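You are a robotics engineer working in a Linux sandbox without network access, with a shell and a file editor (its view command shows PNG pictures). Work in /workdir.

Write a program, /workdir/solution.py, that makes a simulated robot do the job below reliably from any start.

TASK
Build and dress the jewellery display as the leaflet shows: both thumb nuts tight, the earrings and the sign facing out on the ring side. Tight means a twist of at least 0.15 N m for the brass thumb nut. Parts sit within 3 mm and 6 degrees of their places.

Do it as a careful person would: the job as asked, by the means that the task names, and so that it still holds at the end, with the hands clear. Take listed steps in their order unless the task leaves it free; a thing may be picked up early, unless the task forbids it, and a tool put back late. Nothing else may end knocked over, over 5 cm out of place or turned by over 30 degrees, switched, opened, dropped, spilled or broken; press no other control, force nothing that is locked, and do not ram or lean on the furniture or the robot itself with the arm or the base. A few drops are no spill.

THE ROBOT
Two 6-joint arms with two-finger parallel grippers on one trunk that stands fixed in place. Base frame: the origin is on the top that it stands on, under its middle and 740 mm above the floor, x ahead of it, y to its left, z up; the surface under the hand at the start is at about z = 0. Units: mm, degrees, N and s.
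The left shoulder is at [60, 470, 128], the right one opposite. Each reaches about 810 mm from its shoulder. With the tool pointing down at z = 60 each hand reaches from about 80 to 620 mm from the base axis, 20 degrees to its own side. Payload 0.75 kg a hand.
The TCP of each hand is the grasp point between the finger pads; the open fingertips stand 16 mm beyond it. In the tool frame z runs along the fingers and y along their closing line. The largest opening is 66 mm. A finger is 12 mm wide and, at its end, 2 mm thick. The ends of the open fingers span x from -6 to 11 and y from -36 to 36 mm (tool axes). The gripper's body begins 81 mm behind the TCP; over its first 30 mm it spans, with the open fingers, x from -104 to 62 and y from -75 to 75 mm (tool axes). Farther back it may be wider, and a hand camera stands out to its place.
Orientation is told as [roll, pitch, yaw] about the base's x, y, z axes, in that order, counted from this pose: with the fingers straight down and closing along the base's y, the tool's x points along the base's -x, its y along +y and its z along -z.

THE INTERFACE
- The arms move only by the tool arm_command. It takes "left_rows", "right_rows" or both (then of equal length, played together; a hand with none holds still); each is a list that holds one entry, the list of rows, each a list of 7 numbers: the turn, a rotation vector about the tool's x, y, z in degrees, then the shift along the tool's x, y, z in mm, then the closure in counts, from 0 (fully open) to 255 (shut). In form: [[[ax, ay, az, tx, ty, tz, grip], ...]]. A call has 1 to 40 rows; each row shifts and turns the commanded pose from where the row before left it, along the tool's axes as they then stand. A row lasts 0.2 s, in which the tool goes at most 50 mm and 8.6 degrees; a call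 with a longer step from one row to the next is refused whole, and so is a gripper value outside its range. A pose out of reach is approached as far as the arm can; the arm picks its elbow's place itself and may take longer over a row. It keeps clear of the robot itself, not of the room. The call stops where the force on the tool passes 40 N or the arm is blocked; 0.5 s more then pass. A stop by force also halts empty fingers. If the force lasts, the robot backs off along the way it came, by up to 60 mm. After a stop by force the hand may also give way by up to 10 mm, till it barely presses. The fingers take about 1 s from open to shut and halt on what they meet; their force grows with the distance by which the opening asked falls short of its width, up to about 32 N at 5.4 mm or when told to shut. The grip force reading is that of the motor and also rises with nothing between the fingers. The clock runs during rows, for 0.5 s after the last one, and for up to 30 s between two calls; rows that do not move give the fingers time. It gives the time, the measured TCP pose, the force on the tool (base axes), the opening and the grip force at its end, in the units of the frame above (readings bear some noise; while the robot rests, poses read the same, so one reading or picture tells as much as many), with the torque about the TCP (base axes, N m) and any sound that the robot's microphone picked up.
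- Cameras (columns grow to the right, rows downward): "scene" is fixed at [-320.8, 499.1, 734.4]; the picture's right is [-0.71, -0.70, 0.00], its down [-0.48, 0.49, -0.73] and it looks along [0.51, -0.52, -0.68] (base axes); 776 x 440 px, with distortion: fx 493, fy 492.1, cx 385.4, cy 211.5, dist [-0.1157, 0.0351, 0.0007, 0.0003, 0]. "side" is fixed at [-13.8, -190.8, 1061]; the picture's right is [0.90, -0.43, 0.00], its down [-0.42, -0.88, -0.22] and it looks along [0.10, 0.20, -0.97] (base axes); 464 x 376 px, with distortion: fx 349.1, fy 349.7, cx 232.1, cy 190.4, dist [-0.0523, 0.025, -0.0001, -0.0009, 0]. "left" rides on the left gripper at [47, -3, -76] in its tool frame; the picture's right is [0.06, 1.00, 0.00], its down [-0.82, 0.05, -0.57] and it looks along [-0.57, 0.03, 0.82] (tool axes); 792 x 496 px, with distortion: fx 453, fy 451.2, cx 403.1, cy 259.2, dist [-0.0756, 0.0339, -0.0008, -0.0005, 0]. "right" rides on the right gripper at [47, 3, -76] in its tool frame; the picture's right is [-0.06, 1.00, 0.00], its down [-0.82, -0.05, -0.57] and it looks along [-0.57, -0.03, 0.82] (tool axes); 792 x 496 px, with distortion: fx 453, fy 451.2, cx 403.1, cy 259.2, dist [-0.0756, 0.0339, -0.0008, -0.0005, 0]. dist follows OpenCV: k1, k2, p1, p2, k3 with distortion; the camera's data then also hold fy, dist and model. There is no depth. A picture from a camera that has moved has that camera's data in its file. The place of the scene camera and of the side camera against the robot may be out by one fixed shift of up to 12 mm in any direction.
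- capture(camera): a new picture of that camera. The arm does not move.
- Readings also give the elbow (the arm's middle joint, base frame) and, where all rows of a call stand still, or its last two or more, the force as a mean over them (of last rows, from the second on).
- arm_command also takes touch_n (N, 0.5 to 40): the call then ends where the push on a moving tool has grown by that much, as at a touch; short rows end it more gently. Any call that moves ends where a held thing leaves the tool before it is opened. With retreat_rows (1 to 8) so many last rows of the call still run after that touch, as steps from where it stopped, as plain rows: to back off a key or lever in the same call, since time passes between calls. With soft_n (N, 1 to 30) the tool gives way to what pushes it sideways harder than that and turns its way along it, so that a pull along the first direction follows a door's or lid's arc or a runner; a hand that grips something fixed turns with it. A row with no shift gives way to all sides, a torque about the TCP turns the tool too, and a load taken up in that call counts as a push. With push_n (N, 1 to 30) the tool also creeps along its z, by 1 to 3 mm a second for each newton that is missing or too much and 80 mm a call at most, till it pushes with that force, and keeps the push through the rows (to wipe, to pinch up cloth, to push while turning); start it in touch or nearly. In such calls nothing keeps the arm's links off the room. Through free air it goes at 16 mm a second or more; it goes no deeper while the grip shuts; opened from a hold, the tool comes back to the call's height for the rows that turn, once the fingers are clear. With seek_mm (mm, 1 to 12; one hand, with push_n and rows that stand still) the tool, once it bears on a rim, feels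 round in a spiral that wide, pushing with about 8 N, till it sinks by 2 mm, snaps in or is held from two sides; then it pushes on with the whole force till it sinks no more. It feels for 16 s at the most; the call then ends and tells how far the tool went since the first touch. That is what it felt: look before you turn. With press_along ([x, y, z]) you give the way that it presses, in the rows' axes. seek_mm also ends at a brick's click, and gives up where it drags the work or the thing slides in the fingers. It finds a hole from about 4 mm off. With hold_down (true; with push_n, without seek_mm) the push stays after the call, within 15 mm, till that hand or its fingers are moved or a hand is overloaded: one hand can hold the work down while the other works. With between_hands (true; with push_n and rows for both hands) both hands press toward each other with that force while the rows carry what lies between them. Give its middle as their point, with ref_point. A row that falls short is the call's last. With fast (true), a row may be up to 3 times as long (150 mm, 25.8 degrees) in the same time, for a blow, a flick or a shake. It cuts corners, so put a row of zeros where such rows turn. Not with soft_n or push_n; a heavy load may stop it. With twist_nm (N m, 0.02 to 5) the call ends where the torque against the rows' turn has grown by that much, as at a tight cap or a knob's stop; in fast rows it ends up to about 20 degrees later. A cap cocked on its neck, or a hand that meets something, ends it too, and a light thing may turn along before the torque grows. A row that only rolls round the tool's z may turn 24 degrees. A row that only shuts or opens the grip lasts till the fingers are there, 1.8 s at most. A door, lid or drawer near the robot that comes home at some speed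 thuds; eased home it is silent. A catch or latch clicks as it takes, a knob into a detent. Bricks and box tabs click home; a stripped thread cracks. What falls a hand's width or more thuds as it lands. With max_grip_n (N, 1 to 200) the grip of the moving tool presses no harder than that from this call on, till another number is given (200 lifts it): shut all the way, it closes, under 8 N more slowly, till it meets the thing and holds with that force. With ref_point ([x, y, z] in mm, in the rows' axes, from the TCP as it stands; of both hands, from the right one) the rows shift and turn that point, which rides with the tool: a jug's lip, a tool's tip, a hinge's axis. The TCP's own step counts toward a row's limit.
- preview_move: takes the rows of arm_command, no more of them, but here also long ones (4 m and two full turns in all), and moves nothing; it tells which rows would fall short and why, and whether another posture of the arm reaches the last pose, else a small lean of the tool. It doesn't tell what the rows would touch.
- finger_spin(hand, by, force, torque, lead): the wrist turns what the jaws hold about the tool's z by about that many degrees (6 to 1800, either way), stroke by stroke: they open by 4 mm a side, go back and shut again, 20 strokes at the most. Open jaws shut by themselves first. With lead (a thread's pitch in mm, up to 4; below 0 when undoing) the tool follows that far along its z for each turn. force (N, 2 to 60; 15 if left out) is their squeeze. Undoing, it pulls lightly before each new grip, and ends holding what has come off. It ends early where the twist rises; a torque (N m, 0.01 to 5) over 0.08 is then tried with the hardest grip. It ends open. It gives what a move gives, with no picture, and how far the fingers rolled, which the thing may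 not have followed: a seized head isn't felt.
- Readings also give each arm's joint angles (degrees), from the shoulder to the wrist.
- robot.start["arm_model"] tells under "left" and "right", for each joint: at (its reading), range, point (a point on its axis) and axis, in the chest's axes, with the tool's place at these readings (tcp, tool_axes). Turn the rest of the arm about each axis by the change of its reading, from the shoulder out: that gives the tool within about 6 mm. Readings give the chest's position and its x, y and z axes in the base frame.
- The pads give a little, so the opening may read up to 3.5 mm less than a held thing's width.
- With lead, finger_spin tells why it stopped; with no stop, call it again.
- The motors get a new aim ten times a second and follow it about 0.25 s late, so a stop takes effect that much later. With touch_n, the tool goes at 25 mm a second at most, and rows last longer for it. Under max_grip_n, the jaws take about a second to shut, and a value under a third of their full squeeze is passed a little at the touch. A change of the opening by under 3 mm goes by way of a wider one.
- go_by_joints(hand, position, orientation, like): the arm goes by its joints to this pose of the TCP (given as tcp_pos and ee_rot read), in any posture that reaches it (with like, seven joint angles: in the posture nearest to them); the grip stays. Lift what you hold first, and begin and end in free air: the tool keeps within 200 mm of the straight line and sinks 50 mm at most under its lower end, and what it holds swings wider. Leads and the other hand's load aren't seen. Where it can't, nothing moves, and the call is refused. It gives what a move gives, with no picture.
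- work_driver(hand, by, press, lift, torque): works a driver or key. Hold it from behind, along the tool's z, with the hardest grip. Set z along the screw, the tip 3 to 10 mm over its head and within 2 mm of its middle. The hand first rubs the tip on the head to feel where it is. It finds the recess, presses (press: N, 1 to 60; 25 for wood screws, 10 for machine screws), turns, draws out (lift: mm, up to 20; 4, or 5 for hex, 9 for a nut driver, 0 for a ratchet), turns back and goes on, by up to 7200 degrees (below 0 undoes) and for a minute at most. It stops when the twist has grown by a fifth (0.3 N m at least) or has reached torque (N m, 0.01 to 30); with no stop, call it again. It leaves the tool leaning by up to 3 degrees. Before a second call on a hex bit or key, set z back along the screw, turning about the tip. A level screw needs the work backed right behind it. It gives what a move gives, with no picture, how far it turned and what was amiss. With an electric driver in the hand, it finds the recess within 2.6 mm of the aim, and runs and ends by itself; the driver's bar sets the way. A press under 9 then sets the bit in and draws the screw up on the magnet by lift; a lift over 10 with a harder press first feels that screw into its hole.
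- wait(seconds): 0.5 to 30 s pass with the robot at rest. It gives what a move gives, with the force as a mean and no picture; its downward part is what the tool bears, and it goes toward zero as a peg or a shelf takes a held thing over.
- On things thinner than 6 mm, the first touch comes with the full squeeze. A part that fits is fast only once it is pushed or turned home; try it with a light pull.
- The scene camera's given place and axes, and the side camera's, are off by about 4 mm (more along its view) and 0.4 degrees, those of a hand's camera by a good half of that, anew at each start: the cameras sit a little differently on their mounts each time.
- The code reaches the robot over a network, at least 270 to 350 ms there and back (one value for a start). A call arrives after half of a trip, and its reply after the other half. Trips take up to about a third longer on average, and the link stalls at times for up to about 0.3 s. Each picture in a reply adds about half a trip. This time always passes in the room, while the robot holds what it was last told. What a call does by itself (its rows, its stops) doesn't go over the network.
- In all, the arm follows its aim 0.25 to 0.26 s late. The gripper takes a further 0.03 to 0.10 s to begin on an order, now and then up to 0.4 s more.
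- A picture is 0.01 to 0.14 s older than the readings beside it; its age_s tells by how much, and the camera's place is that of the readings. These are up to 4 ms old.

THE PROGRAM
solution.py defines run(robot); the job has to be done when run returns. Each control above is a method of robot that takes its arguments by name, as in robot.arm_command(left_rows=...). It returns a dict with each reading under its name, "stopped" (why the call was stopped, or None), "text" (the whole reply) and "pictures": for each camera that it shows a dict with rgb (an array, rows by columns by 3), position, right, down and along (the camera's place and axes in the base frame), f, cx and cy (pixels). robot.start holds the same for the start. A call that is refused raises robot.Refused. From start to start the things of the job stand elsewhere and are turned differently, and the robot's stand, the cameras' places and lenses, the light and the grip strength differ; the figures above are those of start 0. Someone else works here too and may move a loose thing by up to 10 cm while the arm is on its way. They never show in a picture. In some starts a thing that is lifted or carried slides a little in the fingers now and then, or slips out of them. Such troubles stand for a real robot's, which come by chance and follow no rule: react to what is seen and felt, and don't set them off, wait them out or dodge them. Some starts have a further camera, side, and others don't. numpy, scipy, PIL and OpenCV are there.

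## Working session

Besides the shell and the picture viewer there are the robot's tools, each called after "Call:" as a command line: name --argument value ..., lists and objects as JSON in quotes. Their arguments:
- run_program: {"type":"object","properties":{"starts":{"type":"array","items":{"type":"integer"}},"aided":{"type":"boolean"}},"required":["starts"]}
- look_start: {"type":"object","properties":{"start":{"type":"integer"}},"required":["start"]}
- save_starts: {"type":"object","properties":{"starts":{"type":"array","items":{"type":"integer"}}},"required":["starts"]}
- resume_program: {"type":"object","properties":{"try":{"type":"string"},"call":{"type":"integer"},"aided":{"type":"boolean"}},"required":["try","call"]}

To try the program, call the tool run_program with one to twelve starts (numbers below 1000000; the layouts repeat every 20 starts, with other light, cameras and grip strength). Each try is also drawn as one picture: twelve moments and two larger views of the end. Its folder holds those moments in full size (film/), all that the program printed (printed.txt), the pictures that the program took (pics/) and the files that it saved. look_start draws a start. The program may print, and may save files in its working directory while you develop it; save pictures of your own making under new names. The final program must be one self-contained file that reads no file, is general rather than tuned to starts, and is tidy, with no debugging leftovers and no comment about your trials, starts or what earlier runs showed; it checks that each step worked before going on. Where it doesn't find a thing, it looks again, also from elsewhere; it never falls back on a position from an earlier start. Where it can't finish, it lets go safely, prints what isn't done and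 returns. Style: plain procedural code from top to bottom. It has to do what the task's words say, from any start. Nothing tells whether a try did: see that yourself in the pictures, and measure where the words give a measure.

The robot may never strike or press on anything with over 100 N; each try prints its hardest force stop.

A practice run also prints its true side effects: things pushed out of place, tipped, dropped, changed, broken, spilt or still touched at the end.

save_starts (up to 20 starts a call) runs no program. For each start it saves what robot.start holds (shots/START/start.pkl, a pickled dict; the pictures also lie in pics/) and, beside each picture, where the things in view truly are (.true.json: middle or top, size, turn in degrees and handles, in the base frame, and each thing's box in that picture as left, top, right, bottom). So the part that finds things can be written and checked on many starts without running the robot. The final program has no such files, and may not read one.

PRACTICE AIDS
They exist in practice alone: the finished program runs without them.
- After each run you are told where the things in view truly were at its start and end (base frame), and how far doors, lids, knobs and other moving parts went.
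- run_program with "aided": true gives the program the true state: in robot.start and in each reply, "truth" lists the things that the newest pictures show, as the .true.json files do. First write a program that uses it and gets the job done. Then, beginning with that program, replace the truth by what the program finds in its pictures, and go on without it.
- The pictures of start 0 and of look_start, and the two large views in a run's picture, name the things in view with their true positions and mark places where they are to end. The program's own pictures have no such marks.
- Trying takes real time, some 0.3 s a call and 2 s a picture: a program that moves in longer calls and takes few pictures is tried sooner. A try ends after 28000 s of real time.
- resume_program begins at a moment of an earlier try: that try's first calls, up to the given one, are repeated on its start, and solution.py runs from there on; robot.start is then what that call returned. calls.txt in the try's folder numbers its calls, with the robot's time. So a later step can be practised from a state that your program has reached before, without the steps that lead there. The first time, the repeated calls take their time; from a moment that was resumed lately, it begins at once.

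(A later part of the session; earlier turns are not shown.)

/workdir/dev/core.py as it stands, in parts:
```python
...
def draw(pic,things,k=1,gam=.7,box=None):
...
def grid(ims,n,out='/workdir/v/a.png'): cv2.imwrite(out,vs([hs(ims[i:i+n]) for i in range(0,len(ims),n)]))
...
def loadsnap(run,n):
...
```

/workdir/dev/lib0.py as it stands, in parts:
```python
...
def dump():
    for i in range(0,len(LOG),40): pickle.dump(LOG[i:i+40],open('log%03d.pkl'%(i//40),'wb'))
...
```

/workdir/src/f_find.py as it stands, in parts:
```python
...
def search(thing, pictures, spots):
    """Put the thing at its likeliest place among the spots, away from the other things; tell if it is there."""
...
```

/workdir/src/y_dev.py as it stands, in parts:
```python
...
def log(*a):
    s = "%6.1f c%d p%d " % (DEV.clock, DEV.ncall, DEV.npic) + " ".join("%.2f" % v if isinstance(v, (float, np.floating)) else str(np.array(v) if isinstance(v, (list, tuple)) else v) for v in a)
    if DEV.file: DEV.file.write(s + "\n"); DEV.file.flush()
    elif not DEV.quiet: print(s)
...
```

```bash
cd /workdir && sed -n 139,153p runs/045_start3009/trace.txt | cut -c1-400; cat dev/core.py; cat dev/mt.py
```

```text
139 349.8 arm_command {'right_rows': 4} [[361.5, -255.3, 93.3], [-1.4, -7.3, 115.4], [0.6, -0.9, -6.2], [0.11, -0.1, 0.08], 19.1, 31.9] []
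140 354.6 arm_command {'right_rows': 20} [[455.1, -148.7, 127.3], [1.2, -7.4, 5.4], [-8.5, -10.1, 6.7], [-0.22, 0.1, 0.09], 19.1, 31.9] []
141 362.6 arm_command {'left_rows': 27} [[293.2, -152.1, 157.9], [-44.0, -16.6, 46.5], [-2.7, 13.5, -1.0], [0.14, 0.13, 0.01], 65.9, 0.1] []
142 362.6 capture {'camera': 'right'}  
143 362.6 capture {'camera': 'left'}  
144 366.3 arm_command {'right_rows': 9} [[447.7, -143.6, 124.5], [3.5, -18.5, 4.8], [-2.3, -2.9, 18.2], [-0.25, 0.16, -0.17], 19.1, 31.9] []
145 366.3 capture {'camera': 'right'}  
146 366.3 capture {'camera': 'left'}  
147 369.9 arm_command {'right_rows': 8} [[440.8, -142.9, 108.6], [1.7, -23.9, 5.5], [0.8, 0.8, 18.0], [-0.37, 0.27, -0.19], 18.8, 31.8] []
148 369.9 capture {'camera': 'right'}  
149 369.9 capture {'camera': 'left'}  
150 372.2 arm_command {'right_rows': 9} [[435.9, -142.8, 108.7], [1.2, -27.4, 4.7], [4.5, 1.9, 7.1], [-0.42, 0.16, 0.07], 18.8, 31.8] ['right hand out of reach, approached as far as the arm can: row 2 (row 2: the arm would meet the other arm; short by 4.0 mm and 1.0 degrees)']
151 376.6 arm_command {'right_rows': 24} [[382.2, -236.8, 88.8], [6.3, -20.8, 75.8], [-3.9, -3.4, -1.8], [0.04, 0.05, 0.07], 0.0, 25.2] ['stopped in row 18 (right hand): the held thing left the tool; the commanded pose is now the measured one']
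152 382.4 arm_command {'left_rows': 25} [[346.8, 451.4, 342.6], [-1.2, -10.2, 0.6], [6.3, -2.1, 4.8], [0.07, -0.1, 0.15], 65.9, 0.1] []
153 383.4 arm_command {'left_rows': 1} [[346.6, 451.6, 342.5], [-1.2, -10.2, 0.6], [6.8, -0.2, 5.4], [0.06, -0.1, 0.15], 65.9, 0.1] []
import glob,pickle,sys,os,json
for _f in sorted(glob.glob('/workdir/src/[a-y]_*.py')): exec(compile(open(_f).read(),_f,'exec'))
np.set_printoptions(suppress=True,linewidth=200,precision=2)
def draw(pic,things,k=1,gam=.7,box=None):
    im=(255*(pic.rgb[:,:,::-1]/255)**gam).astype(np.uint8)
    x0,y0,x1,y1=box or (0,0,im.shape[1],im.shape[0])
    im=cv2.resize(im[y0:y1,x0:x1],None,fx=k,fy=k,interpolation=cv2.INTER_CUBIC if k>1 else cv2.INTER_AREA)
    for t in things:
        e=edge_candidates(t,pic,3)
        ok=(e.weights*(np.abs(e.offsets)<1.6)).max(1)
        for p,o in zip(e.pixels,ok):
            c=(0,255,0) if o>.5 else (0,255,255) if o>.2 else (0,0,255)
            cv2.circle(im,tuple(int(v) for v in (((p-[x0,y0])+.5)*k-.5)*16),14,c,-1,cv2.LINE_AA,4)
    return im
def hs(ims):
    H=max(i.shape[0] for i in ims);return np.hstack([np.pad(i,((0,H-i.shape[0]),(0,3),(0,0))) for i in ims])
def vs(ims):
    H=max(i.shape[1] for i in ims);return np.vstack([np.pad(i,((0,3),(0,H-i.shape[1]),(0,0))) for i in ims])
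def grid(ims,n,out='/workdir/v/a.png'): cv2.imwrite(out,vs([hs(ims[i:i+n]) for i in range(0,len(ims),n)]))
def campose(c):
    T=shift(*c['position']);T[:3,:3]=Rotation.from_matrix(np.array([c['right'],c['down'],c['along']]).T).as_matrix();return T
def truths(s):
    T={}
    for f in glob.glob(f'/workdir/shots/{s%20}/pics/*.true.json'):
        for t in json.load(open(f))['things']: T[(t['name'],tuple(t['centre']))]=t
    return [T[k] for k in sorted(T)]
def mount0(s):
    T=shift(47.2,-3*s,-75.9);T[:3,:3]=Rotation.from_matrix(np.array([[.06*s,.9982,0],[-.817,.049*s,-.5746],[-.5736,.0345*s,.8184]]).T).as_matrix();return T
def picfiles(run):
    F=sorted(glob.glob(f'/workdir/runs/{run}/pics/*.png'),key=lambda f:int(os.path.basename(f).split('_')[0]))
    return F[len(F)-open(f'/workdir/runs/{run}/trace.txt').read().count(' capture '):]
def picdata(f):
    d=json.load(open(f[:-4]+'.json'));d['rgb']=cv2.imread(f)[:,:,::-1].copy();return d
def loadsnap(run,n):
    files=picfiles(run)
    class U(pickle.Unpickler):
        def persistent_load(self,k):
            if k[0]=='shape': return SHAPES[k[1]]
            if k[0]=='rgb' and k[1] is None: return np.zeros((496,792,3),np.uint8)
            if k[0]=='rgb': return cv2.imread(files[k[1]] if isinstance(k[1],int) else f'/workdir/runs/{run}/pics/000_{k[1]}.png')[:,:,::-1].copy()
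    job,extra=U(open(f'/workdir/runs/{run}/snap{n:03d}.pkl','rb')).load()
    vars(JOB).update(vars(job))
    for e in extra:
        for p in e if isinstance(e,list) else [e]:
            if hasattr(p,'maps'): p.maps={}
    return extra
def named(n): return [t for t in JOB.things if t.name==n][0]
KIND={'display base':'base','slotted shelf':'shelf','ring cone':'cone','square post':'post','brass thumb nut':'nut','small sign':'sign','jade ring':'jade','amber ring':'amber','amethyst ring':'amethyst'}
def true_things(ts):
    out=[]
    for i,t in enumerate(ts):
        k=KIND.get(t['name']) or (t['name'].split()[0] if 'earring' in t['name'] else None)
        if k is None: continue
        if k not in SHAPES: k='card'
        out.append(make_thing(t['name']+str(i),k,shift(t['centre'][0],t['centre'][1],t['foot_top_z'][0])@turn(Z,t['yaw'])))
    return out
def pix_rays(p,step):
    H,W=p.rgb.shape[:2];g=np.stack(np.meshgrid(np.arange(0.,W,step),np.arange(0.,H,step)),-1)
    r=cv2.undistortPoints(((g-p.centre)/p.focal).reshape(-1,1,2),np.eye(3),np.array(p.dist,float))[:,0]
    return carry(world(p),900*np.c_[r,np.ones(len(r))]),g.shape[:2]
def gather(p,things,C):
    pts,sh=pix_rays(p,2);eye=world(p)[:3,3];M=[]
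    for t in things:
        if norm(world(t)[:3,3]-eye)>480 or not to_pixels(p,carry(world(t),t.shape.points))[1].any(): continue
        cols=list(dict.fromkeys(t.shape.colour))
        for k,hl in enumerate(t.shape.hulls):
            s=make_thing('x','x',world(t),None,Record(**dict(vars(t.shape),hulls=[hl])))
            m=hidden_by(s,eye,pts,0).reshape(sh);M.append((t,list(COLOURS)[cols[min(k,len(cols)-1)]],m))
    tot=sum(m.astype(int) for _,_,m in M);T=tint(cv2.GaussianBlur(p.rgb.astype(np.float32),(0,0),.8))[::2,::2]-p.white
    clear=cv2.erode(blind_map(p),np.ones((15,15),np.uint8))[::2,::2]>0
    for t,c,m in M:
        m=cv2.erode(np.uint8(m&(tot==1)&clear),np.ones((3,3),np.uint8))>0;v=T[m]
        if c in('jade','amber','amethyst'): v=v[norm(v[:,:2],axis=1)>.15]
        C.setdefault(c,[]).append(v[np.random.permutation(len(v))[:60]])
    return T,tot,clear,pts,sh
def scatter(C,out='/workdir/v/a.png'):
    col=dict(table=(255,200,120),walnut=(20,60,140),beech=(120,220,240),white=(255,255,255),brass=(0,200,160),kraft=(200,120,255),black=(128,128,128),jade=(0,255,0),amber=(0,120,255),amethyst=(255,0,200),turquoise=(255,255,0),carnelian=(0,0,255),lapis=(255,0,0))
    ims=[]
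    for (i,j),(xr,yr) in zip(((0,1),(0,2),(1,2)),(((-1.2,1.4),(1,-2.2)),((-1.2,1.4),(.5,-2.7)),((-1.8,.8),(.5,-2.7)))):
        im=np.zeros((640,520,3),np.uint8)
        for v in np.arange(-3,2,.2):
            x=int((v-xr[0])*200);y=int((yr[0]-v)*200);cv2.line(im,(x,0),(x,640),(40,40,40));cv2.line(im,(0,y),(640,y),(40,40,40));cv2.putText(im,'%.1f'%v,(x,10),0,.3,(255,255,255));cv2.putText(im,'%.1f'%v,(0,y),0,.3,(255,255,255))
        for c,v in C.items():
            v=np.vstack(v);v=v[np.random.permutation(len(v))[:3000]];x=((v[:,i]-xr[0])*200).astype(int).clip(0,519);y=((yr[0]-v[:,j])*200).astype(int).clip(0,639);im[y,x]=col[c]
        ims.append(im)
    grid(ims,3,out)
def truth_here(s):
    T=true_things(truths(s));B=[t for t in T if t.kind=='base'][0];M=named('base').pose@inv(B.pose)
    for t in T: t.pose=M@t.pose
    return T
def rectify(p,pose,xs,zs,k=5,axes=(0,2),off=0):
    u,v=np.meshgrid(np.arange(xs[0],xs[1],1/k),np.arange(zs[1],zs[0],-1/k));P=np.full(u.shape+(3,),float(off));P[...,axes[0]]=u;P[...,axes[1]]=v
    im=sample(p.rgb,to_pixels(p,carry(pose,P))[0])[:,:,::-1];im=(255*(im/255)**.6).astype(np.uint8).copy()
    for x in range(-(-xs[0]//10)*10,xs[1],10):
        for z in range(-(-zs[0]//10)*10,zs[1],10): cv2.circle(im,(int((x-xs[0])*k),int((zs[1]-z)*k)),1,(0,0,255) if x and z else (0,255,0),-1)
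    return im
# mt.py RUN t0 t1 [scale] [cols]: the pictures that a run took between two times
import sys,glob,os,cv2,numpy as np,json
run=glob.glob('/workdir/runs/'+sys.argv[1])[0];t0,t1=map(float,sys.argv[2:4]);k=float(sys.argv[4]) if len(sys.argv)>4 else .33;n=int(sys.argv[5]) if len(sys.argv)>5 else 6
C=[l.split() for l in open(run+'/calls.txt') if 'capture' in l]
F=sorted(glob.glob(run+'/pics/*.png'),key=lambda f:int(os.path.basename(f).split('_')[0]));F=F[len(F)-len(C):]
ims=[]
for c,f in zip(C,F):
    if t0<=float(c[1])<=t1:
        im=cv2.resize(cv2.imread(f),None,fx=k,fy=k,interpolation=cv2.INTER_AREA);cv2.putText(im,'%s c%s %s'%(os.path.basename(f)[:5],c[0],c[1]),(2,12),0,.42,(0,255,255));ims.append(im)
ims+=[ims[0]*0]*(-len(ims)%n)
cv2.imwrite('/workdir/v/a.png',np.vstack([np.hstack(ims[i:i+n]) for i in range(0,len(ims),n)]));print(len(ims))
```

```bash
cd /workdir && cat src/c_vision.py; sed -n 110,230p src/e_look.py
```

```text
# ---------------------------------------------------------------------------
# Pictures, and fitting shapes to them
# ---------------------------------------------------------------------------

def tint(rgb):
    logs = np.log(rgb + 4.0)
    return np.stack([logs[..., 0] - logs[..., 1], logs[..., 2] - logs[..., 1], logs[..., 1]], -1)


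def table_tint(rgb):
    """The table's colour as this camera renders it: that of the bluest of the bright pixels."""
    tints = tint(cv2.resize(rgb, None, fx=0.125, fy=0.125, interpolation=cv2.INTER_AREA)).reshape(-1, 3)
    tints = tints[tints[:, 2] > np.percentile(tints[:, 2], 95) - 0.5]
    blueness = tints[:, 1] - tints[:, 0]
    tints = tints[blueness > np.percentile(blueness, 97) - 0.08]
    return np.r_[np.median(tints[:, :2], 0), np.percentile(tints[:, 2], 80)]


def likeness(tints, colour):
    """How well tints, counted from the table's, match a colour (its number in COLOURS), from 0 to 1."""
    ranges = np.moveaxis(np.array(list(COLOURS.values()), np.float32)[colour], -1, 0)
    middle, half = (ranges[1::2] + ranges[::2]) / 2, (ranges[1::2] - ranges[::2]) / 2
    hue, saturation = np.degrees(np.arctan2(tints[..., 1], tints[..., 0])), np.hypot(tints[..., 0], tints[..., 1])
    beyond = ((np.abs(wrapped(hue - middle[0])) - half[0]) * saturation / 2.0,
              (np.abs(saturation - middle[1]) - half[1]) / 0.05, (np.abs(tints[..., 2] - middle[2]) - half[2]) / 0.2)
    return np.exp(-sum(excess.clip(min=0) ** 2 for excess in beyond))


def make_picture(data, white, pose, on=None):
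    return Record(rgb=data["rgb"], white=white, pose=pose, on=on, screens=[], maps={},
                  focal=np.array([data["f"], data.get("fy", data["f"])]),
                  centre=np.array([data["cx"], data["cy"]]), dist=data.get("dist", [0] * 5))


def to_pixels(picture, points):
    """Pixels of points given in the base frame, and whether each is within the picture."""
    x, y, z = np.moveaxis(carry(inv(world(picture)), points), -1, 0)
    x, y = x / np.maximum(z, 1), y / np.maximum(z, 1)
    k1, k2, p1, p2, _ = picture.dist
    r = np.minimum(x * x + y * y, 2)
    gain = 1 + k1 * r + k2 * r * r
    pixels = np.stack([x * gain + 2 * p1 * x * y + p2 * (r + 2 * x * x),
                       y * gain + 2 * p2 * x * y + p1 * (r + 2 * y * y)], -1) * picture.focal + picture.centre
    size = np.array(picture.rgb.shape[1::-1])
    return pixels, (z > 10) & (np.abs(pixels - size / 2) < size / 2 - 4).all(-1)


def sample(image, pixels):
    pixels = pixels.astype(np.float32)
    return cv2.remap(image, pixels[..., 0], pixels[..., 1], cv2.INTER_LINEAR, borderMode=cv2.BORDER_REPLICATE)


def hidden_by(thing, eye, points, margin):
    """Which points the thing, grown by the margin, hides from the eye."""
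    into = inv(world(thing))
    eye, points = carry(into, [eye])[0], carry(into, points)
    sight = (points - eye) / norm(points - eye, axis=1, keepdims=True)
    near = norm(np.cross(sight, thing.shape.middle - eye), axis=1) < thing.shape.radius + 3
    hidden = np.zeros(len(points), bool)
    for planes in thing.shape.hulls if near.any() else ():
        at_eye = planes[:, :3] @ eye + planes[:, 3] - margin
        at_point = points[near] @ planes[:, :3].T + planes[:, 3] - margin
        crossing = at_eye / (at_eye - at_point + 1e-9)
        enter = np.where(at_eye > 0, np.where(at_point > 0, 2, crossing), 0).max(1)
        leave = np.where((at_eye <= 0) & (at_point > 0), crossing, 1).min(1)
        hidden[near] |= enter < leave
    return hidden


def edges_in_view(thing, picture, depth=np.inf, screened=True):
    """The thing's outline, its sharp edges at least that many pixels inside it, and which points can be seen."""
    shape, pose, eye = thing.shape, world(thing), world(picture)[:3, 3]
    facing = np.einsum("nfk,nk->nf", shape.faces, carry(inv(pose), [eye]) - shape.points) > 0
    outline = facing[:, 0] != facing[:, 1]
    index = np.flatnonzero(outline | (facing[:, 0] & shape.sharp & (depth < np.inf)))
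    index = index[~hidden_by(thing, eye, carry(pose, shape.probes[index]), -0.05)]
    points, outline = carry(pose, shape.points[index]), outline[index]
    pixels, seen = to_pixels(picture, points)
    along = to_pixels(picture, points + 0.1 * shape.along[index] @ pose[:3, :3].T)[0] - pixels
    outward = to_pixels(picture, points + 0.1 * shape.outward[index] @ pose[:3, :3].T)[0] - pixels
    normals = along[:, ::-1] * [1, -1] / (norm(along, axis=1, keepdims=True) + 1e-9)
    normals *= np.where((normals * outward).sum(1) < 0, -1, 1)[:, None]
    if outline.any():
        nearest = np.flatnonzero(outline)[cdist(pixels, pixels[outline]).argmin(1)]
        seen &= outline | (np.abs(((pixels - pixels[nearest]) * normals[nearest]).sum(1)) > depth)
    for other in picture.screens if screened else ():
        if other.name != thing.name and seen.any():
            seen[seen] = ~hidden_by(other, eye, points[seen], 0.8)
    return Record(points=points, pixels=pixels, normals=normals, seen=seen, outline=outline,
                  length=(10 * norm(along, axis=1)).clip(max=20), colour=shape.colour[index])


def edge_candidates(thing, picture, reach):
    """For each edge point in sight, the likeliest steps in the picture within reach (pixels) across the edge."""
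    view = edges_in_view(thing, picture, max(4, reach / 3))
    edges = Record(**{key: value[view.seen] for key, value in vars(view).items()})
    count = len(edges.points)
    edges.share = edges.length @ edges.outline / (view.length @ view.outline + 1e-6)
    edges.offsets = edges.weights = np.zeros((count, 4))
    if count == 0:
        return edges
    steps = np.arange(-reach - 3, reach + 4)
    across = edges.pixels[:, None] + steps[:, None] * edges.normals[:, None]
    aside = (edges.normals[:, ::-1] * [1, -1])[:, None]
    image = picture.rgb.astype(np.float32)
    profile = np.mean([sample(image, across + k * aside) for k in (-1.5, -0.5, 0.5, 1.5)], 0)
    slope = norm(profile[:, 3:-1] - profile[:, 1:-3], axis=2)
    before, peak, after = slope[:, :-2], slope[:, 1:-1], slope[:, 2:]
    contrast = (peak / (0.07 * profile[:, 3:-3].mean(2) + 3)) ** 2
    tints = tint(profile) - picture.white
    own, table = likeness(tints, edges.colour[:, None]), likeness(tints, list(COLOURS).index("table"))
    change = np.maximum(own[:, :-6] * (1 - 0.6 * own[:, 6:]), 0.7 * (table[:, 6:] - table[:, :-6]))
    plausible = np.where(edges.outline[:, None], change, 1 - np.maximum(table[:, 6:], table[:, :-6]))
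    weights = ((peak >= before) & (peak > after)) * contrast / (1 + contrast) * (0.15 + 0.85 * plausible)
    offsets = steps[3:-3] + 0.5 * (before - after) / np.minimum(before - 2 * peak + after, -1e-3)
    best = np.argsort(-weights, 1)[:, :4]
    edges.weights = np.take_along_axis(weights, best, 1)
    edges.offsets = np.where(edges.weights > 0, np.take_along_axis(offsets, best, 1), 0)
    return edges


def edge_rates(edges, thing, picture, free):
    """How many pixels each edge point moves across its edge for each twist component of each free node."""
    nudged = to_pixels(picture, edges.points[:, None] + 0.01 * np.eye(3))[0]
    gradient = ((nudged - edges.pixels[:, None]) * edges.normals[:, None]).sum(2) * 100
    columns = []
    for node, _ in free:
        pose = world(node)
        local = gradient @ pose[:3, :3]
        sign = int(rides_on(thing, node)) - int(rides_on(picture, node))
        columns.append(sign * np.c_[local, np.radians(np.cross(carry(inv(pose), edges.points), local))])
    return np.hstack(columns)


def fit(things, pictures, free, reaches):
    """Move the free nodes, each a (node, spread of its twist), till the things' edges lie on the pictures'.

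    Several guesses within the spread are refined side by side, and the one that explains most edges wins.
    """
    spread = np.concatenate([sd for _, sd in free]).astype(float)
    origins = [node.pose for node, _ in free]
    state, information = np.zeros(len(spread)), np.eye(len(spread))
    random = np.random.default_rng(0)
    for reach in reaches:
        found = [(edge_candidates(thing, picture, reach), thing, picture) for thing in things for picture in pictures]
        rates = np.vstack([edge_rates(*entry, free) for entry in found]) * spread
        if len(rates) < 6:
            break
        offsets = np.vstack([edges.offsets for edges, _, _ in found]) + (rates @ state)[:, None]
        weights = np.vstack([edges.weights for edges, _, _ in found])
        worth = np.concatenate([edges.length.clip(max=8) / 8 * np.where(edges.outline, 1, 0.5 if reach > 3 else 0.03)
                                for edges, _, _ in found])
        scatter = random.normal(size=(40 if reach > 3 else 1, len(spread)))
        scatter *= np.minimum(1.5, 0.5 * reach / (np.sqrt((rates ** 2).mean(0)) + 1e-9))
        scatter[0] = 0
        guesses = state + scatter
        for blur in np.geomspace(max(1.2, reach / 4), 1.2 if reach > 7 else 0.7, 9):
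            misses = offsets - (guesses @ rates.T)[..., None]
            belief = weights * np.exp(-0.5 * (misses / blur) ** 2)
            total = belief.sum(2) + 0.1
            pull = belief * (worth / total)[..., None] / blur ** 2
            normal = np.swapaxes(rates * pull.sum(2)[..., None], 1, 2) @ rates + np.eye(len(spread))
            guesses = np.linalg.solve(normal, ((pull * offsets).sum(2) @ rates)[..., None])[..., 0]
        best = np.argmax(np.log(total) @ worth - 0.5 * (guesses ** 2).sum(1))
        state, information = guesses[best], normal[best]
        for (node, _), origin, twist in zip(free, origins, (state * spread).reshape(-1, 6)):
            node.pose = origin @ from_twist(twist)
    return inv(information) * np.outer(spread, spread)


def support(thing, pictures):
    """The share of the thing's outline in sight that the pictures bear out, and how much of it is in sight."""
    found = [edge_candidates(thing, picture, 3) for picture in pictures]
    borne = sum((e.weights * (np.abs(e.offsets) < 1.6)).max(1) @ (e.length * e.outline) for e in found)
    return borne / (sum(e.length @ e.outline for e in found) + 10), max(e.share for e in found)


def blind_map(picture):
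    """1 where the picture shows the room, 0 where a gripper is in the way."""
    if "clear" not in picture.maps:
        size = picture.rgb.shape[1::-1]
        grid = np.stack(np.meshgrid(np.arange(4.0, size[0], 8), np.arange(4.0, size[1], 8)), -1)
        rays = cv2.undistortPoints(((grid - picture.centre) / picture.focal).reshape(-1, 1, 2), np.eye(3),
                                   np.array(picture.dist, float))[:, 0]
        points = carry(world(picture), 450 * np.c_[rays, np.ones(len(rays))])
        hidden = np.any([hidden_by(screen, world(picture)[:3, 3], points, 0.8)
                         for screen in picture.screens if screen.kind == "gripper"], 0)
        picture.maps["clear"] = cv2.resize(np.uint8(~hidden).reshape(grid.shape[:2]), size)
    return picture.maps["clear"]


def colour_map(picture, colour):
    if colour not in picture.maps:
        tints = tint(cv2.GaussianBlur(picture.rgb.astype(np.float32), (0, 0), 0.8)) - picture.white.astype(np.float32)
        picture.maps[colour] = (255 * cv2.GaussianBlur(likeness(tints, colour), (0, 0), 0.8)).astype(np.uint8)
    return picture.maps[colour]


def contrast_scores(thing, pictures, shifts, band):
    """For each shift of the thing, how much more of its colour lies just inside its outline than just outside."""
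    gained, sighted = np.zeros(len(shifts)), np.zeros(len(shifts))
    corners = carry(world(thing), thing.shape.points[::len(thing.shape.points) // 12]) + shifts[::11, None]
    for picture in pictures:
        if not to_pixels(picture, corners)[1].any():
            continue
        view = edges_in_view(thing, picture, screened=False)
        lengths = np.cumsum(view.length)
        if not view.outline.any():
            continue
        chosen = np.searchsorted(lengths, (np.arange(40) + 0.5) / 40 * lengths[-1])
        pixels, seen = to_pixels(picture, view.points[chosen] + shifts[:, None])
        seen = seen * sample(blind_map(picture), pixels)
        step = view.normals[chosen] * band * picture.focal[0] / norm(view.points.mean(0) - world(picture)[:3, 3])
        for colour in set(view.colour[chosen]):
            own, image = view.colour[chosen] == colour, colour_map(picture, colour)
            inside, outside = (sample(image, pixels[:, own] + k * step[own]) / 255 for k in (-1, 1.3))
            gained += ((inside - outside) * seen[:, own]).sum(1) / 40
        sighted += seen.mean(1)
    return gained / (sighted + 0.2)


def footing(thing):
    """A point under the thing's middle, a little above what it rests on."""
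    middle, corners = carry(thing.pose, [thing.shape.middle]), carry(thing.pose, thing.shape.corners)
    return np.c_[middle[:, :2], corners[:, 2].min() + 7]


def sweep(thing, pictures, poses, span, step, avoid=()):
    """Put the thing where its colours match best, within the span of one of the poses; give that match."""
    line = np.arange(-(span // step), span // step + 1) * step
    shifts = np.array(list(product(line, line, [0])), float)
    results = []
    for thing.pose in poses:
        scores = contrast_scores(thing, pictures, shifts, max(1.6, 0.6 * step))
        places = footing(thing) + shifts
        for other in avoid:
            if norm(world(other)[:2, 3] - thing.pose[:2, 3]) < 2 * (span + other.shape.radius):
                scores[gaps_to(other, places) < 6] = -1
        results.append((scores.max(), shift(*shifts[scores.argmax()]) @ thing.pose))
    score, thing.pose = max(results, key=lambda result: result[0])
    return score


                terms += [s.weight @ to_twist(inv(camera @ s.pose) @ pose) for s, camera in zip(own, cameras)]
        return np.concatenate(terms)

    guess = np.r_[base.pose[:2, 3], heading(base.pose), *(np.r_[h.offsets, h.stand, np.zeros(6)] for h in JOB.hands)]
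    guess = least_squares(misfit, guess, method="lm", xtol=1e-5).x
    result = least_squares(misfit, guess, loss="cauchy", f_scale=3, max_nfev=10)
    base.pose, arms = unpack(result.x)
    log("adjust", result.x, np.sqrt(np.mean(result.fun ** 2)))
    for hand, (offsets, stand, mount) in zip(JOB.hands, arms):
        hand.offsets, hand.stand, hand.mount = offsets, stand, hand.finger_mount @ from_twist(mount)
        note_pose(hand, hand.reading)
        note_aim(hand, hand.aim)
    return np.sqrt(np.mean(result.fun ** 2))


def spot_base(picture):
    """Search one picture for the base, whichever way round it lies."""
    base = make_thing("base", "base", None)
    middles = [shift(x, y) for x in (260, 460) for y in (-100, 100)]
    sweep(base, [picture], [at @ turn(Z, angle) for at in middles for angle in range(-180, 0, 10)], 100, 10)
    sweep(base, [picture], [base.pose @ turn(Z, angle) for angle in range(-8, 9, 2)], 16, 4)
    ways = [make_thing(base.name, base.kind, base.pose @ turn(Z, angle)) for angle in (0, 180)]
    scores = []
    for way in ways:
        fit([way], [picture], [(way, [8, 8, 20, 4, 4, 2])], (36, 24, 12, 5, 3))
        edges = edge_candidates(way, picture, 3)
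        scores.append(((edges.weights * (np.abs(edges.offsets) < 1.6)).max(1) - 0.15).sum())
    log("spot", scores, to_twist(base.pose))
    return ways[np.argmax(scores)]


def calibrate(base):
    """Look at the base from many postures of each arm and learn from that where the hands truly are."""
    for hand in JOB.hands:
        fit_mount(hand, [Record(rgb=hand.lens["rgb"])])
    sightings = []
    for hand in JOB.hands:
        stand_back(other_hand(hand))
        beside, pictures, done = [other_hand(hand).joints], [], []
        while len(done) < 8 and len(pictures) < 16:
            if done:
                postures = viewpoints(hand, [base.pose[:3, 3] + [0, 0, 20]], (250, 330), (5, 45), 1500, beside, 137)
                novelty = cdist(postures * [1, 2, 1, 2, 2, 0.7], np.array(done) * [1, 2, 1, 2, 2, 0.7]).min(1)
                travel(hand, postures[np.argmax(novelty - 6 * effort(hand, postures))])
            else:
                target = base.pose[:3, 3] + JOB.random.normal(0, [50, 50, 0]) * bool(pictures)
                postures = viewpoints(hand, [target], (380, 430), (15, 35), 1500, beside, 162)
                travel(hand, postures[np.argmin(effort(hand, postures))])
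            pictures.append(look(hand))
            sighting = done and sight_base(base, pictures[-1], (45, 20, 8, 3))
            if not sighting:
                guess = spot_base(pictures[-1])
                if sightings and abs(wrapped(heading(guess.pose) - heading(base.pose))) > 90:
                    guess.pose = guess.pose @ turn(Z, 180)
                sighting = sight_base(guess, pictures[-1], (3, 3))
                if sighting and not sightings:
                    base.pose = guess.pose
            if sighting:
                sightings.append(sighting)
                done.append(hand.joints)
                adjust_arms(base, sightings)
        if len(done) < 5:
            raise Trouble("the %s camera doesn't find the base" % hand.name)
        fit_mount(hand, pictures)
        if adjust_arms(base, sightings) > 5:
            raise Trouble("the pictures disagree about where the base is")


def survey():
    """Pictures that together show each spot of the table twice."""
    spots, views = TABLE_SPOTS, []
    for hand in JOB.hands:
        clear = blind_map(imagined_picture(hand, hand.joints))
        clear = cv2.erode(clear, np.ones((41, 41), np.uint8), borderValue=0)
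        for joints in viewpoints(hand, spots, (300, 400), (0, 35), 1500, [rest_posture(other_hand(hand))], 162)[:300]:
            camera = imagined_picture(hand, joints)
            pixels, seen = to_pixels(camera, spots)
            sight = world(camera)[:3, 3] - spots
            slant = norm(sight[:, :2], axis=1) / sight[:, 2]       # from straight above, glare hides the colours
            seen &= (sample(clear, pixels[None])[0] > 0) & (norm(sight, axis=1) < 480) & (slant > 0.25) & (slant < 1.1)
            views.append(Record(name=len(views), hand=hand, joints=joints, seen=seen))
    wanted, chosen = np.full(len(spots), 2), []
    while views and len(chosen) < 18:
        view = max(views, key=lambda v: v.seen @ wanted ** 2 * (1 - abs(v.joints[5]) / 900))
        if view.seen @ wanted ** 2 <= 10:
            break
        chosen.append(view)
        views.remove(view)
        wanted = (wanted - view.seen).clip(min=0)
    log("survey", len(chosen), np.bincount(wanted))
    pictures = []
    for hand in sorted(JOB.hands, key=lambda h: -effort(h, rest_posture(h))):
        own = [view for view in chosen if view.hand is hand]
        while own:
            view = min(own, key=lambda v: effort(hand, v.joints))
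            own.remove(view)
            stand_back(other_hand(hand))
            hand.closure = 0
            travel(hand, view.joints)
            pictures.append(keep(look(hand)))
    return pictures


def set_up(robot):
    JOB.robot, JOB.random, JOB.troubles = robot, np.random.default_rng(1), 0
    JOB.hands = [make_hand("left", 1, robot.start), make_hand("right", -1, robot.start)]
    JOB.things = [make_thing("pole", "pole", np.eye(4))]
    JOB.things += [make_thing(h.name + " foot", "arm foot", shift(*h.shoulder[:2])) for h in JOB.hands]
    JOB.base = make_thing("base", "base", shift(360))       # the search for it begins straight ahead
    JOB.leaflet = make_thing("leaflet", "leaflet", None)
    JOB.missing = [make_thing("%s %d" % (kind, k), kind, None) for k, kind in enumerate(LOOSE_KINDS)]
    JOB.slots = {}                                          # for each kind of card, the slots that it fits
    note_readings(robot.start)
```

```bash
cd /workdir && cat > dev/t70.py <<'EOF'
exec(open('/workdir/dev/core.py').read())
run=sys.argv[1];ims=[]
for n in map(int,sys.argv[2:]):
    pics,things=loadsnap(run,n)
    ims+=[draw(p,things,.75) for p in pics]
grid(ims,2)
EOF
python3 dev/t70.py 045_start3009 17 18 19; cat src/f_find.py
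```

```text
# ---------------------------------------------------------------------------
# Finding the parts
# ---------------------------------------------------------------------------

# How unsure the twist is of a thing on the table, of a card in its slot, of a hand, and of what it holds.
ON_TABLE = [4, 4, 0.1, 0.05, 0.05, 4]
IN_SLOT = [0.5, 0.5, 0.1, 1.5, 0.1, 0.5]
OF_HAND = [1.2, 1.2, 1.2, 0.25, 0.25, 0.25]
IN_HAND = [2.5, 0.4, 2.5, 0.7, 4, 0.7]
FLAT_IN_HAND = [2.5, 0.02, 2.5, 0.1, 4, 0.1]
IN_SEAT = [0.4, 0.4, 0.2, 0.2, 0.2, 0.2]
JUST_SET = [1, 1, 3, 2, 2, 2]

LOOSE_KINDS = ["rack", "shelf", "post", "post", "cone", "cone", "cone", "nut", "nut"] + RINGS
LEANS = shift(z=5) @ turn(X, np.array([0.0, -5.5, 5.5])) @ shift(z=-5)          # of a card in its slot
LYING = {"cone": shift(-20, 0, 15.2) @ turn(Y, 102), "post": shift(-50, 0, 10) @ turn(Y, 90)}
EARRING_SPOTS = list(product((-13.5, -8.5, 8.5, 13.5), [-4.5], (23, 26, 29)))
ENOUGH_CREDIT = 0.21


def resting_poses(thing):
    """The ways in which a thing may rest on the table. One that was found before may have toppled since."""
    angles = {"shelf": range(0, 180, 6), "rack": range(0, 180, 10), "post": range(0, 90, 30)}.get(thing.kind, [0])
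    if thing.kind in LYING and thing.pose is not None:
        return np.concatenate([turn(Z, angles), turn(Z, range(0, 360, 15)) @ LYING[thing.kind]])
    return turn(Z, angles)


def search_step(thing):
    return 10 if thing.shape.radius > 80 else 4 if thing.shape.radius > 25 else 3


def square_to_pads(hand):
    """A held part lies flat between the pads: it can only have slid along them or swung about the pinch."""
    part, grip = hand.held, hand.taken.grip
    slide = to_twist(inv(PINCH) @ hand.pinch.pose @ part.pose @ grip @ PINCH) * [1, 0, 1, 0, 1, 0]
    hand.pinch.pose, part.pose = PINCH, from_twist(slide) @ inv(grip @ PINCH)


def freedom(thing):
    """The node that a fit may move to match the thing, and how far. A seated thing is first put in its place."""
    for hand in JOB.hands:
        if thing is hand.held:
            square_to_pads(hand)
            return hand.pinch, FLAT_IN_HAND if thing.kind in CARDS else IN_HAND
    if thing.on is None:
        return thing, (np.reshape(ON_TABLE, (2, 3)) @ thing.pose[:3, :3] ** 2).ravel()
    thing.pose = np.eye(4)
    return thing, IN_SLOT if thing.kind in JOB.slots else IN_SEAT


def match(things, pictures, hands=(), loose=None):
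    """Fit the things to the pictures, along with the hands on which these ride."""
    free = [(node, JUST_SET if node is loose else spread) for node, spread in map(freedom, things)]
    for thing, (node, _) in zip(things, free):
        if thing.kind in CARDS and node is thing and thing.on:
            sweep(thing, pictures, LEANS, 0, 1)
    fit(things, pictures, free + [(hand, OF_HAND) for hand in hands], (24, 12, 6, 3) if hands else (14, 7, 3))


def others_than(thing):
    return [other for other in JOB.things if not rides_on(other, thing)]


def lookalikes(thing):
    """Poses that are hard to tell from each other: the shelf slid lengthways, a lying post end for end."""
    if thing.kind == "shelf":
        return list(thing.pose @ shift(np.arange(-42, 43, 3)))
    if thing.kind == "post" and toppled(thing):
        return [thing.pose, thing.pose @ shift(z=POST_BODY) @ turn(X, 180)]
    return []


def home_in(thing, pictures):
    step = search_step(thing)
    sweep(thing, pictures, spun(thing.pose, [-3, -1, 1, 3]), 6 * step, step / 3, others_than(thing))
    match([thing], pictures)
    if lookalikes(thing):
        sweep(thing, pictures, lookalikes(thing), 1, 1)
        match([thing], pictures)


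def credit(thing, pictures):
    """How well the two best pictures show the thing's edges and colours where it is thought to be, from 0 to 1."""
    scores, hollow = [0.0], []
    ground = list(COLOURS).index("walnut" if footing(thing)[0, 2] > BASE_TOP else "table")
    for picture in pictures:
        if edge_candidates(thing, picture, 3).share > 0.4:
            seen = make_thing(thing.name, thing.kind, world(thing))
            fit([seen], [picture], [(seen, OF_HAND)], (6, 3))
            scores.append(support(seen, [picture])[0] * contrast_scores(seen, [picture], np.zeros((1, 3)), 1.6)[0])
            middle = to_pixels(picture, carry(seen.pose, [[seen.shape.middle]]))[0]
            glare = sample(picture.rgb, middle).max() > 240
            hollow.append(sample(colour_map(picture, ground), middle)[0, 0] > 128 and not glare)
    log("credit", thing.name, world(thing)[:2, 3], sorted(scores), np.mean(hollow) if hollow else -1)
    if not hollow or (np.mean(hollow) > 0.3) != (thing.kind in RINGS):
        return 0.0
    return np.mean(sorted(scores)[-2:])


def search(thing, pictures, spots):
    """Put the thing at its likeliest place among the spots, away from the other things; tell if it is there."""
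    poses, step, votes = resting_poses(thing), search_step(thing), np.zeros(len(spots))
    for picture in pictures:
        pixels, seen = to_pixels(picture, spots[None])
        nearby = cv2.dilate(colour_map(picture, thing.shape.colour[0]), np.ones((51, 51), np.uint8))
        votes += (seen * sample(blind_map(picture), pixels) * ((sample(nearby, pixels) > 128) - 0.4))[0]
    tiles = np.unique(np.round(spots[votes > 0, :2] / (14 * step)), axis=0) * 14 * step
    guesses = [make_thing(thing.name, thing.kind, None) for _ in tiles]
    for guess, tile in zip(guesses, tiles):
        guess.score = sweep(guess, pictures, shift(*tile, spots[0, 2] - 10) @ poses, 7 * step, step, JOB.things)
    for guess in sorted(guesses, key=lambda one: -one.score)[:8]:
        home_in(guess, pictures)
        room = min(gaps_to(other, footing(guess))[0] for other in JOB.things)
        if room > 5 and credit(guess, pictures) > ENOUGH_CREDIT:
            thing.pose, thing.on = guess.pose, None
            return True
    return False


def first_pictures():
    pictures = [make_picture(data, table_tint(data["rgb"]), camera_pose(data))
                for data in JOB.robot.start["pictures"].values()]
    for picture in pictures:
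        picture.screens = JOB.hands[0].body + JOB.hands[1].body
    return pictures


def find_leaflet(pictures):
    """Search the far half of the table for the leaflet's stand, which the arms must keep clear of."""
    sweep(JOB.leaflet, pictures, [shift(530, 0)], 180, 8)
    fit([JOB.leaflet], pictures, [(JOB.leaflet, [10, 10, 0.1, 0.1, 0.1, 2])], (24, 10, 3))
    log("leaflet", to_twist(JOB.leaflet.pose))


def fill_rack(rack, pictures):
    """Tell which way the rack faces. The cards in it get their true names when their earrings are looked at."""
    fillings = [[make_thing(kind, kind, LEANS[int(kind in CARDS)], make_seat(rack, way @ shift(*slot, 8), 10))
                 for kind, slot in zip(["sign"] + CARDS, RACK_SLOTS)] for way in turn(Z, [0, 180])]
    scores = [sum(contrast_scores(card, pictures, np.zeros((1, 3)), 1.6)[0] for card in cards) for cards in fillings]
    log("rack", scores)
    sign, *cards = fillings[np.argmax(scores)]
    JOB.things += [sign, *cards]
    JOB.slots = {"sign": [sign.on], **{card.kind: [card.on for card in cards] for card in cards}}


def earrings_in_view(card, picture):
    """The pixels of some spots on a card's earrings, and how squarely the picture shows each (0 if not at all)."""
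    spots, eye = carry(world(card), EARRING_SPOTS), world(picture)[:3, 3]
    pixels, seen = to_pixels(picture, spots)
    for other in picture.screens:
        if other is not card:
            seen &= ~hidden_by(other, eye, spots, 1.5)
    return pixels, seen * ((spots - eye) @ world(card)[:3, 1] / norm(spots - eye, axis=1)).clip(min=0)


def stones_of(cards, pictures):
    """The stone of each card, by the colour of its earrings; None if the pictures leave a doubt."""
    votes = np.zeros((len(cards), len(CARDS)))
    for (row, card), picture in product(zip(votes, cards), pictures):
        pixels, weights = earrings_in_view(card, picture)
        row += [sample(colour_map(picture, list(COLOURS).index(stone)), pixels[None])[0] @ weights / 255
                for stone in CARDS]
    *_, (second, _), (best, order) = sorted((votes[:, order].trace(), order) for order in permutations(range(3)))
    log("stones", votes.ravel(), best - second)
    return [CARDS[k] for k in order] if best - second > 1.5 else None


def recheck(pictures):
    """Follow the things on the table to where the pictures show them; the parts that they don't show are missing."""
    for thing in [one for one in JOB.things if one.on is None and one.kind in ("base", "rack", *HOLDS)]:
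        if thing.shape.radius > 80:             # shifted lengthways, a long thing would still half match its old place
            sweep(thing, pictures, spun(thing.pose, range(-42, 43, 6)), 110, 10, others_than(thing))
            home_in(thing, pictures)
        match([thing], pictures)
        log("recheck", thing.name, to_twist(world(thing)))
        if thing.kind in HOLDS and credit(thing, pictures) < ENOUGH_CREDIT:
            lose(thing)


def take_stock():
    """Survey the table till all things are found, where they were or elsewhere. A lost part may lie on the base."""
    pictures = survey()
    find_leaflet(pictures)
    recheck(pictures)
    base_spots = carry(JOB.base.pose, list(product(range(-125, 126, 25), range(-50, 51, 25), [BASE_TOP + 10])))
    for attempt in range(3):
        pictures += survey() if attempt else []
        for thing in list(JOB.missing):
            if search(thing, pictures, TABLE_SPOTS) or thing.pose is not None and search(thing, pictures, base_spots):
                JOB.missing.remove(thing)
                JOB.things.append(thing)
                if thing.kind == "rack":
                    fill_rack(thing, pictures)
        snapshot("found", pictures)
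        if not JOB.missing:
            return
    raise Trouble("not found: " + ", ".join(thing.kind for thing in JOB.missing))
```

View /workdir/v/a.png

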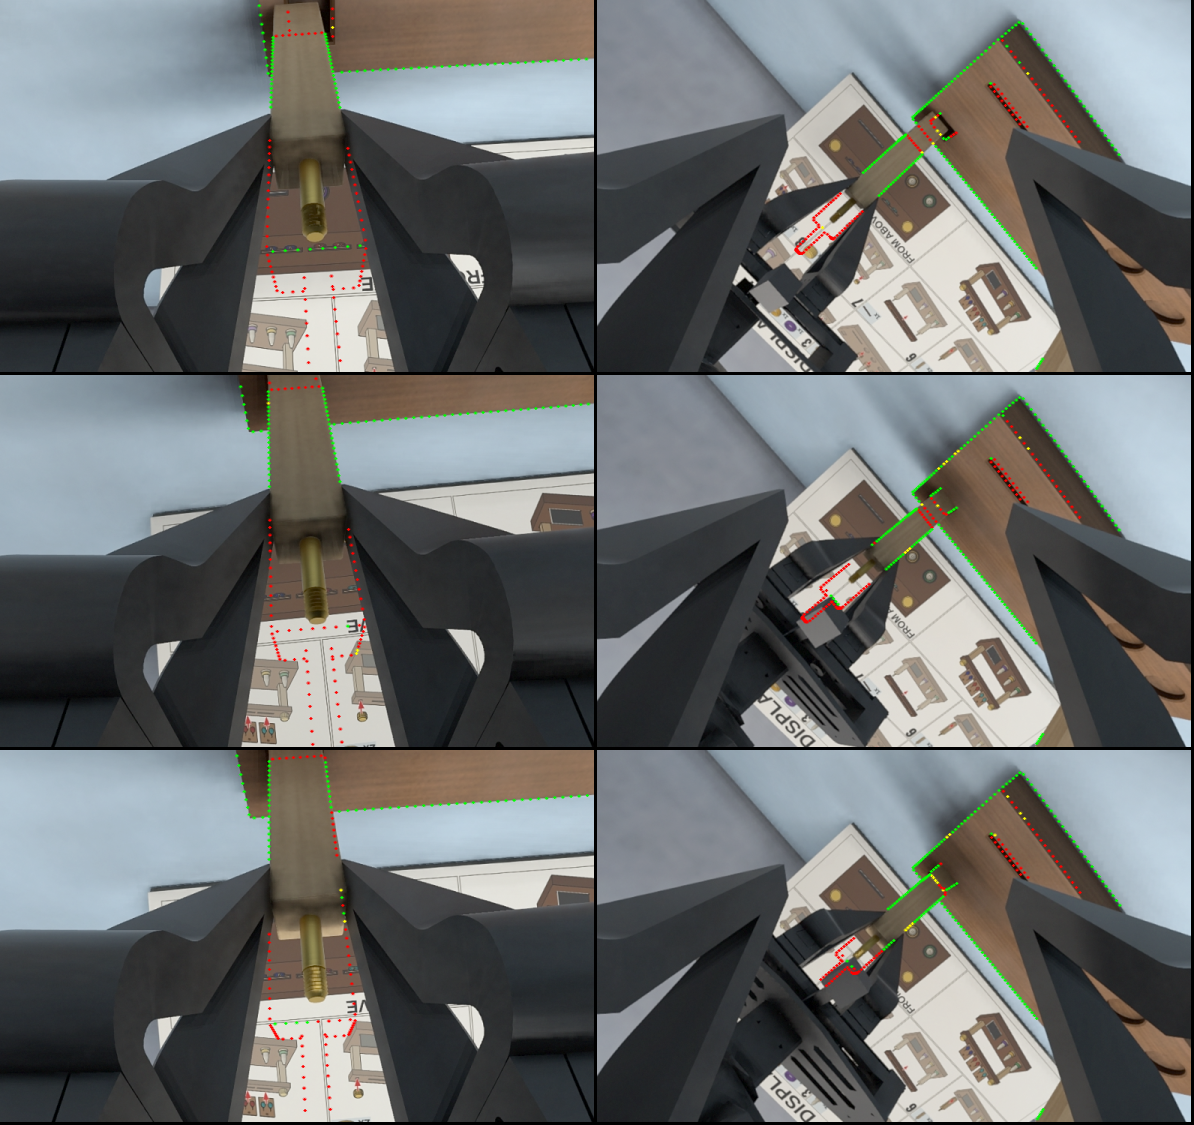

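```bash
cd /workdir && cat > dev/t71.py <<'EOF'
import glob,re,numpy as np,collections,pickle
S=collections.defaultdict(list);low=[]
for f in sorted(glob.glob('/workdir/runs/0[2-4]*/log.txt')):
    run=f.split('/')[-2]
    if int(run[:3])<26: continue
    L=open(f).read().split('\n');first=False
    for i,l in enumerate(L[:-2]):
        if ' watcher ' in l: first=True
        if ' measure [' in l and 'SNAP' in L[i+1] and 'in hand' in L[i+2]:
            v=re.findall(r'\| (\w+) ([\d.]+)/([\d.]+)',l);k=v[0][0];s=[float(x[1]) for x in v]
            tw=np.array(re.search(r'\[(.*?)\]',L[i+2]).group(1).split(),float)
            S[k].append((max(s),s[0],min(s)))
            if first and (max(s)<.62 or abs(tw[0])>6 or abs(tw[2])>6 or abs(tw[4])>8): low.append((run,int(L[i+1].split()[4]),k,s,tw[[0,2,4]]))
            first=False
for k,v in S.items():
    v=np.array(v);print(k,len(v),'max',np.percentile(v[:,0],[0,1,5,25,50]).round(2),'own',np.percentile(v[:,1],[0,1,5,25,50]).round(2))
for x in low: print(*x)
pickle.dump(low,open('/tmp/low.pkl','wb'))
EOF
python3 dev/t71.py; cat src/g_grips.py | sed -n 1,60p
```

```text
cone 148 max [0.35 0.37 0.49 0.68 0.73] own [0.29 0.34 0.45 0.61 0.7 ]
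jade 48 max [0.82 0.83 0.84 0.88 0.9 ] own [0.65 0.66 0.72 0.86 0.9 ]
amber 41 max [0.67 0.69 0.73 0.77 0.82] own [0.6  0.62 0.67 0.74 0.77]
amethyst 41 max [0.73 0.73 0.76 0.83 0.89] own [0.67 0.67 0.69 0.8  0.89]
sign 41 max [0.59 0.62 0.74 0.85 0.93] own [0.45 0.48 0.63 0.7  0.77]
post 191 max [0.35 0.4  0.74 0.82 0.87] own [0.23 0.26 0.6  0.73 0.81]
shelf 97 max [0.64 0.65 0.68 0.73 0.81] own [0.64 0.65 0.68 0.73 0.77]
nut 315 max [0.44 0.47 0.54 0.72 0.76] own [0.33 0.38 0.45 0.54 0.59]
turquoise 62 max [0.5  0.52 0.63 0.79 0.83] own [0.13 0.15 0.17 0.36 0.47]
carnelian 37 max [0.66 0.68 0.71 0.77 0.81] own [0.16 0.22 0.35 0.47 0.52]
lapis 52 max [0.33 0.35 0.39 0.67 0.72] own [0.23 0.27 0.32 0.39 0.43]
039_start2008 5 cone [0.49, 0.49] [ 0.12 -1.28 -0.37]
039_start2008 13 cone [0.6, 0.44] [ 0.2  -0.84 -0.22]
039_start2008 20 cone [0.61, 0.47] [-0.51 -3.71 -0.29]
039_start2014 5 cone [0.57, 0.6] [-0.4  -2.87 -0.47]
039_start2020 13 cone [0.5, 0.43] [-0.33 -2.61 -6.38]
039_start2020 21 cone [0.61, 0.6] [ 0.74 -0.79 -0.18]
039_start2020 127 turquoise [0.16, 0.56] [-0.89 -0.67 -1.97]
039_start2020 135 turquoise [0.34, 0.87] [  7.09  -4.89 -13.76]
039_start2020 152 lapis [0.45] [-5.03  5.34 -1.65]
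039_start2037 20 cone [0.61, 0.42] [ 0.39 -1.84 -0.23]
039_start2051 4 cone [0.57, 0.48] [ 0.89 -2.39 -0.25]
039_start2051 12 cone [0.49, 0.61] [-0.74 -0.68  0.16]
040_start2049 131 turquoise [0.35, 0.8] [  8.56   0.94 -13.53]
042_start3000 141 lapis [0.43, 0.53] [-0.62  5.02 -0.25]
044_start2019 65 nut [0.45, 0.31] [-0.13 -5.57  9.34]
044_start2019 86 nut [0.41, 0.66] [ 0.88 -6.04 -1.39]
044_start3001 55 nut [0.62, 0.76] [  2.34  -7.93 -25.25]
044_start3001 106 nut [0.53, 0.41] [ -2.26   2.49 -17.61]
045_start3009 17 post [0.23, 0.39] [-5.42 -0.04  8.86]
045_start3009 28 post [0.44, 0.59] [ 0.53  3.7  -0.04]
# ---------------------------------------------------------------------------
# Choosing grips
# ---------------------------------------------------------------------------

def make_hold(width, height, symmetry, half=0):
    """A part's width between the fingers, the height of the pinch, the turn that leaves it alike, its half length."""
    return Record(width=width, height=height, turns=turn(Z, np.arange(0.0, 360, symmetry)),
                  sides=(0, 180) if symmetry == 360 else (0,), ends=[[-half, 0, 0], [half, 0, 0]])


HOLDS = {
    "cone": make_hold(16, 22, 15), "sign": make_hold(3, 33, 360, 35), "post": make_hold(20, 55, 90, 10),
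    "shelf": make_hold(36, 6.5, 180, 112), "shelf top": make_hold(0, 22, 15), "nut": make_hold(25, 7.5, 15),
    **{stone: make_hold(24.6, 5, 15) for stone in RINGS}, **{stone: make_hold(1.6, 55, 360, 23) for stone in CARDS},
}
PADS = [PINCH[:3, 3]]


def grip_on(kind, side=0, tilt=0):
    """A tool pose, in a part's frame, by which the part can be held. A slanting tool takes the sign near its corner."""
    aside = np.interp(tilt, [-30, -18, 18, 30], [-1, 0, 0, 1]) if kind == "sign" else 0
    return turn(Z, side) @ shift(22 * aside, 0, HOLDS[kind].height + 3 * abs(aside)) @ turn(Y, tilt) @ DOWN @ inv(PINCH)


def standoff(part):
    """How far the tool backs off till the fingers are clear of the part."""
    return part.shape.corners[:, 2].max() - HOLDS[part.kind].height + 35 + 25 * (part.kind in RINGS)


def carriers(node):
    return [thing for thing in JOB.things if rides_on(node.on, thing)]


def toppled(part):
    return lean(world(part)) > 45


def place_of(part):
    return part.on or make_seat(None, part.pose, 0)


def best_way(hand, grip, part, seat):
    """How awkward it is to take or leave a part at a seat with this grip, with the best turn and opening for it."""
    hold, way = HOLDS[part.kind], Record(hand=hand, grip=grip, seat=seat, cost=np.inf)
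    poses = world(seat) @ hold.turns @ grip
    joints = arm_joints(hand, np.array([poses, shift(z=seat.depth + 8) @ poses,
                                        within_reach(hand, poses @ shift(z=-standoff(part)))]))
    margin = joint_margin(hand, joints).min(0)
    able = np.flatnonzero((margin > 2) & (np.ptp(joints, axis=0).max(1) < 50))
    for spare in (24, 10) if len(able) else ():
        opening, posture = hold.width + spare, joints[0, able]
        room = clearance(hand, posture, opening, skip=[part, *carriers(seat)], floor=-20).clip(0.1, 30)
        gaps = clearance(hand, joints[:, able].reshape(-1, 6), opening, skip=[part]).reshape(3, -1).min(0)
        costs = 40 / margin[able] + 60 / room + 120 / spare + (posture[:, 3] / 50) ** 2
        costs += sum(20 * np.exp(-(norm(posture - mishap, axis=1) / 45) ** 2) for mishap in hand.mishaps)
        costs[(gaps <= 0) | (room < 1.5)] = np.inf
        if costs.min() < way.cost:
            way.cost, way.turn, way.opening = costs.min(), hold.turns[able[costs.argmin()]], opening
    way.cost += ((180 - lean(grip)) / 20) ** 2
    return way
```

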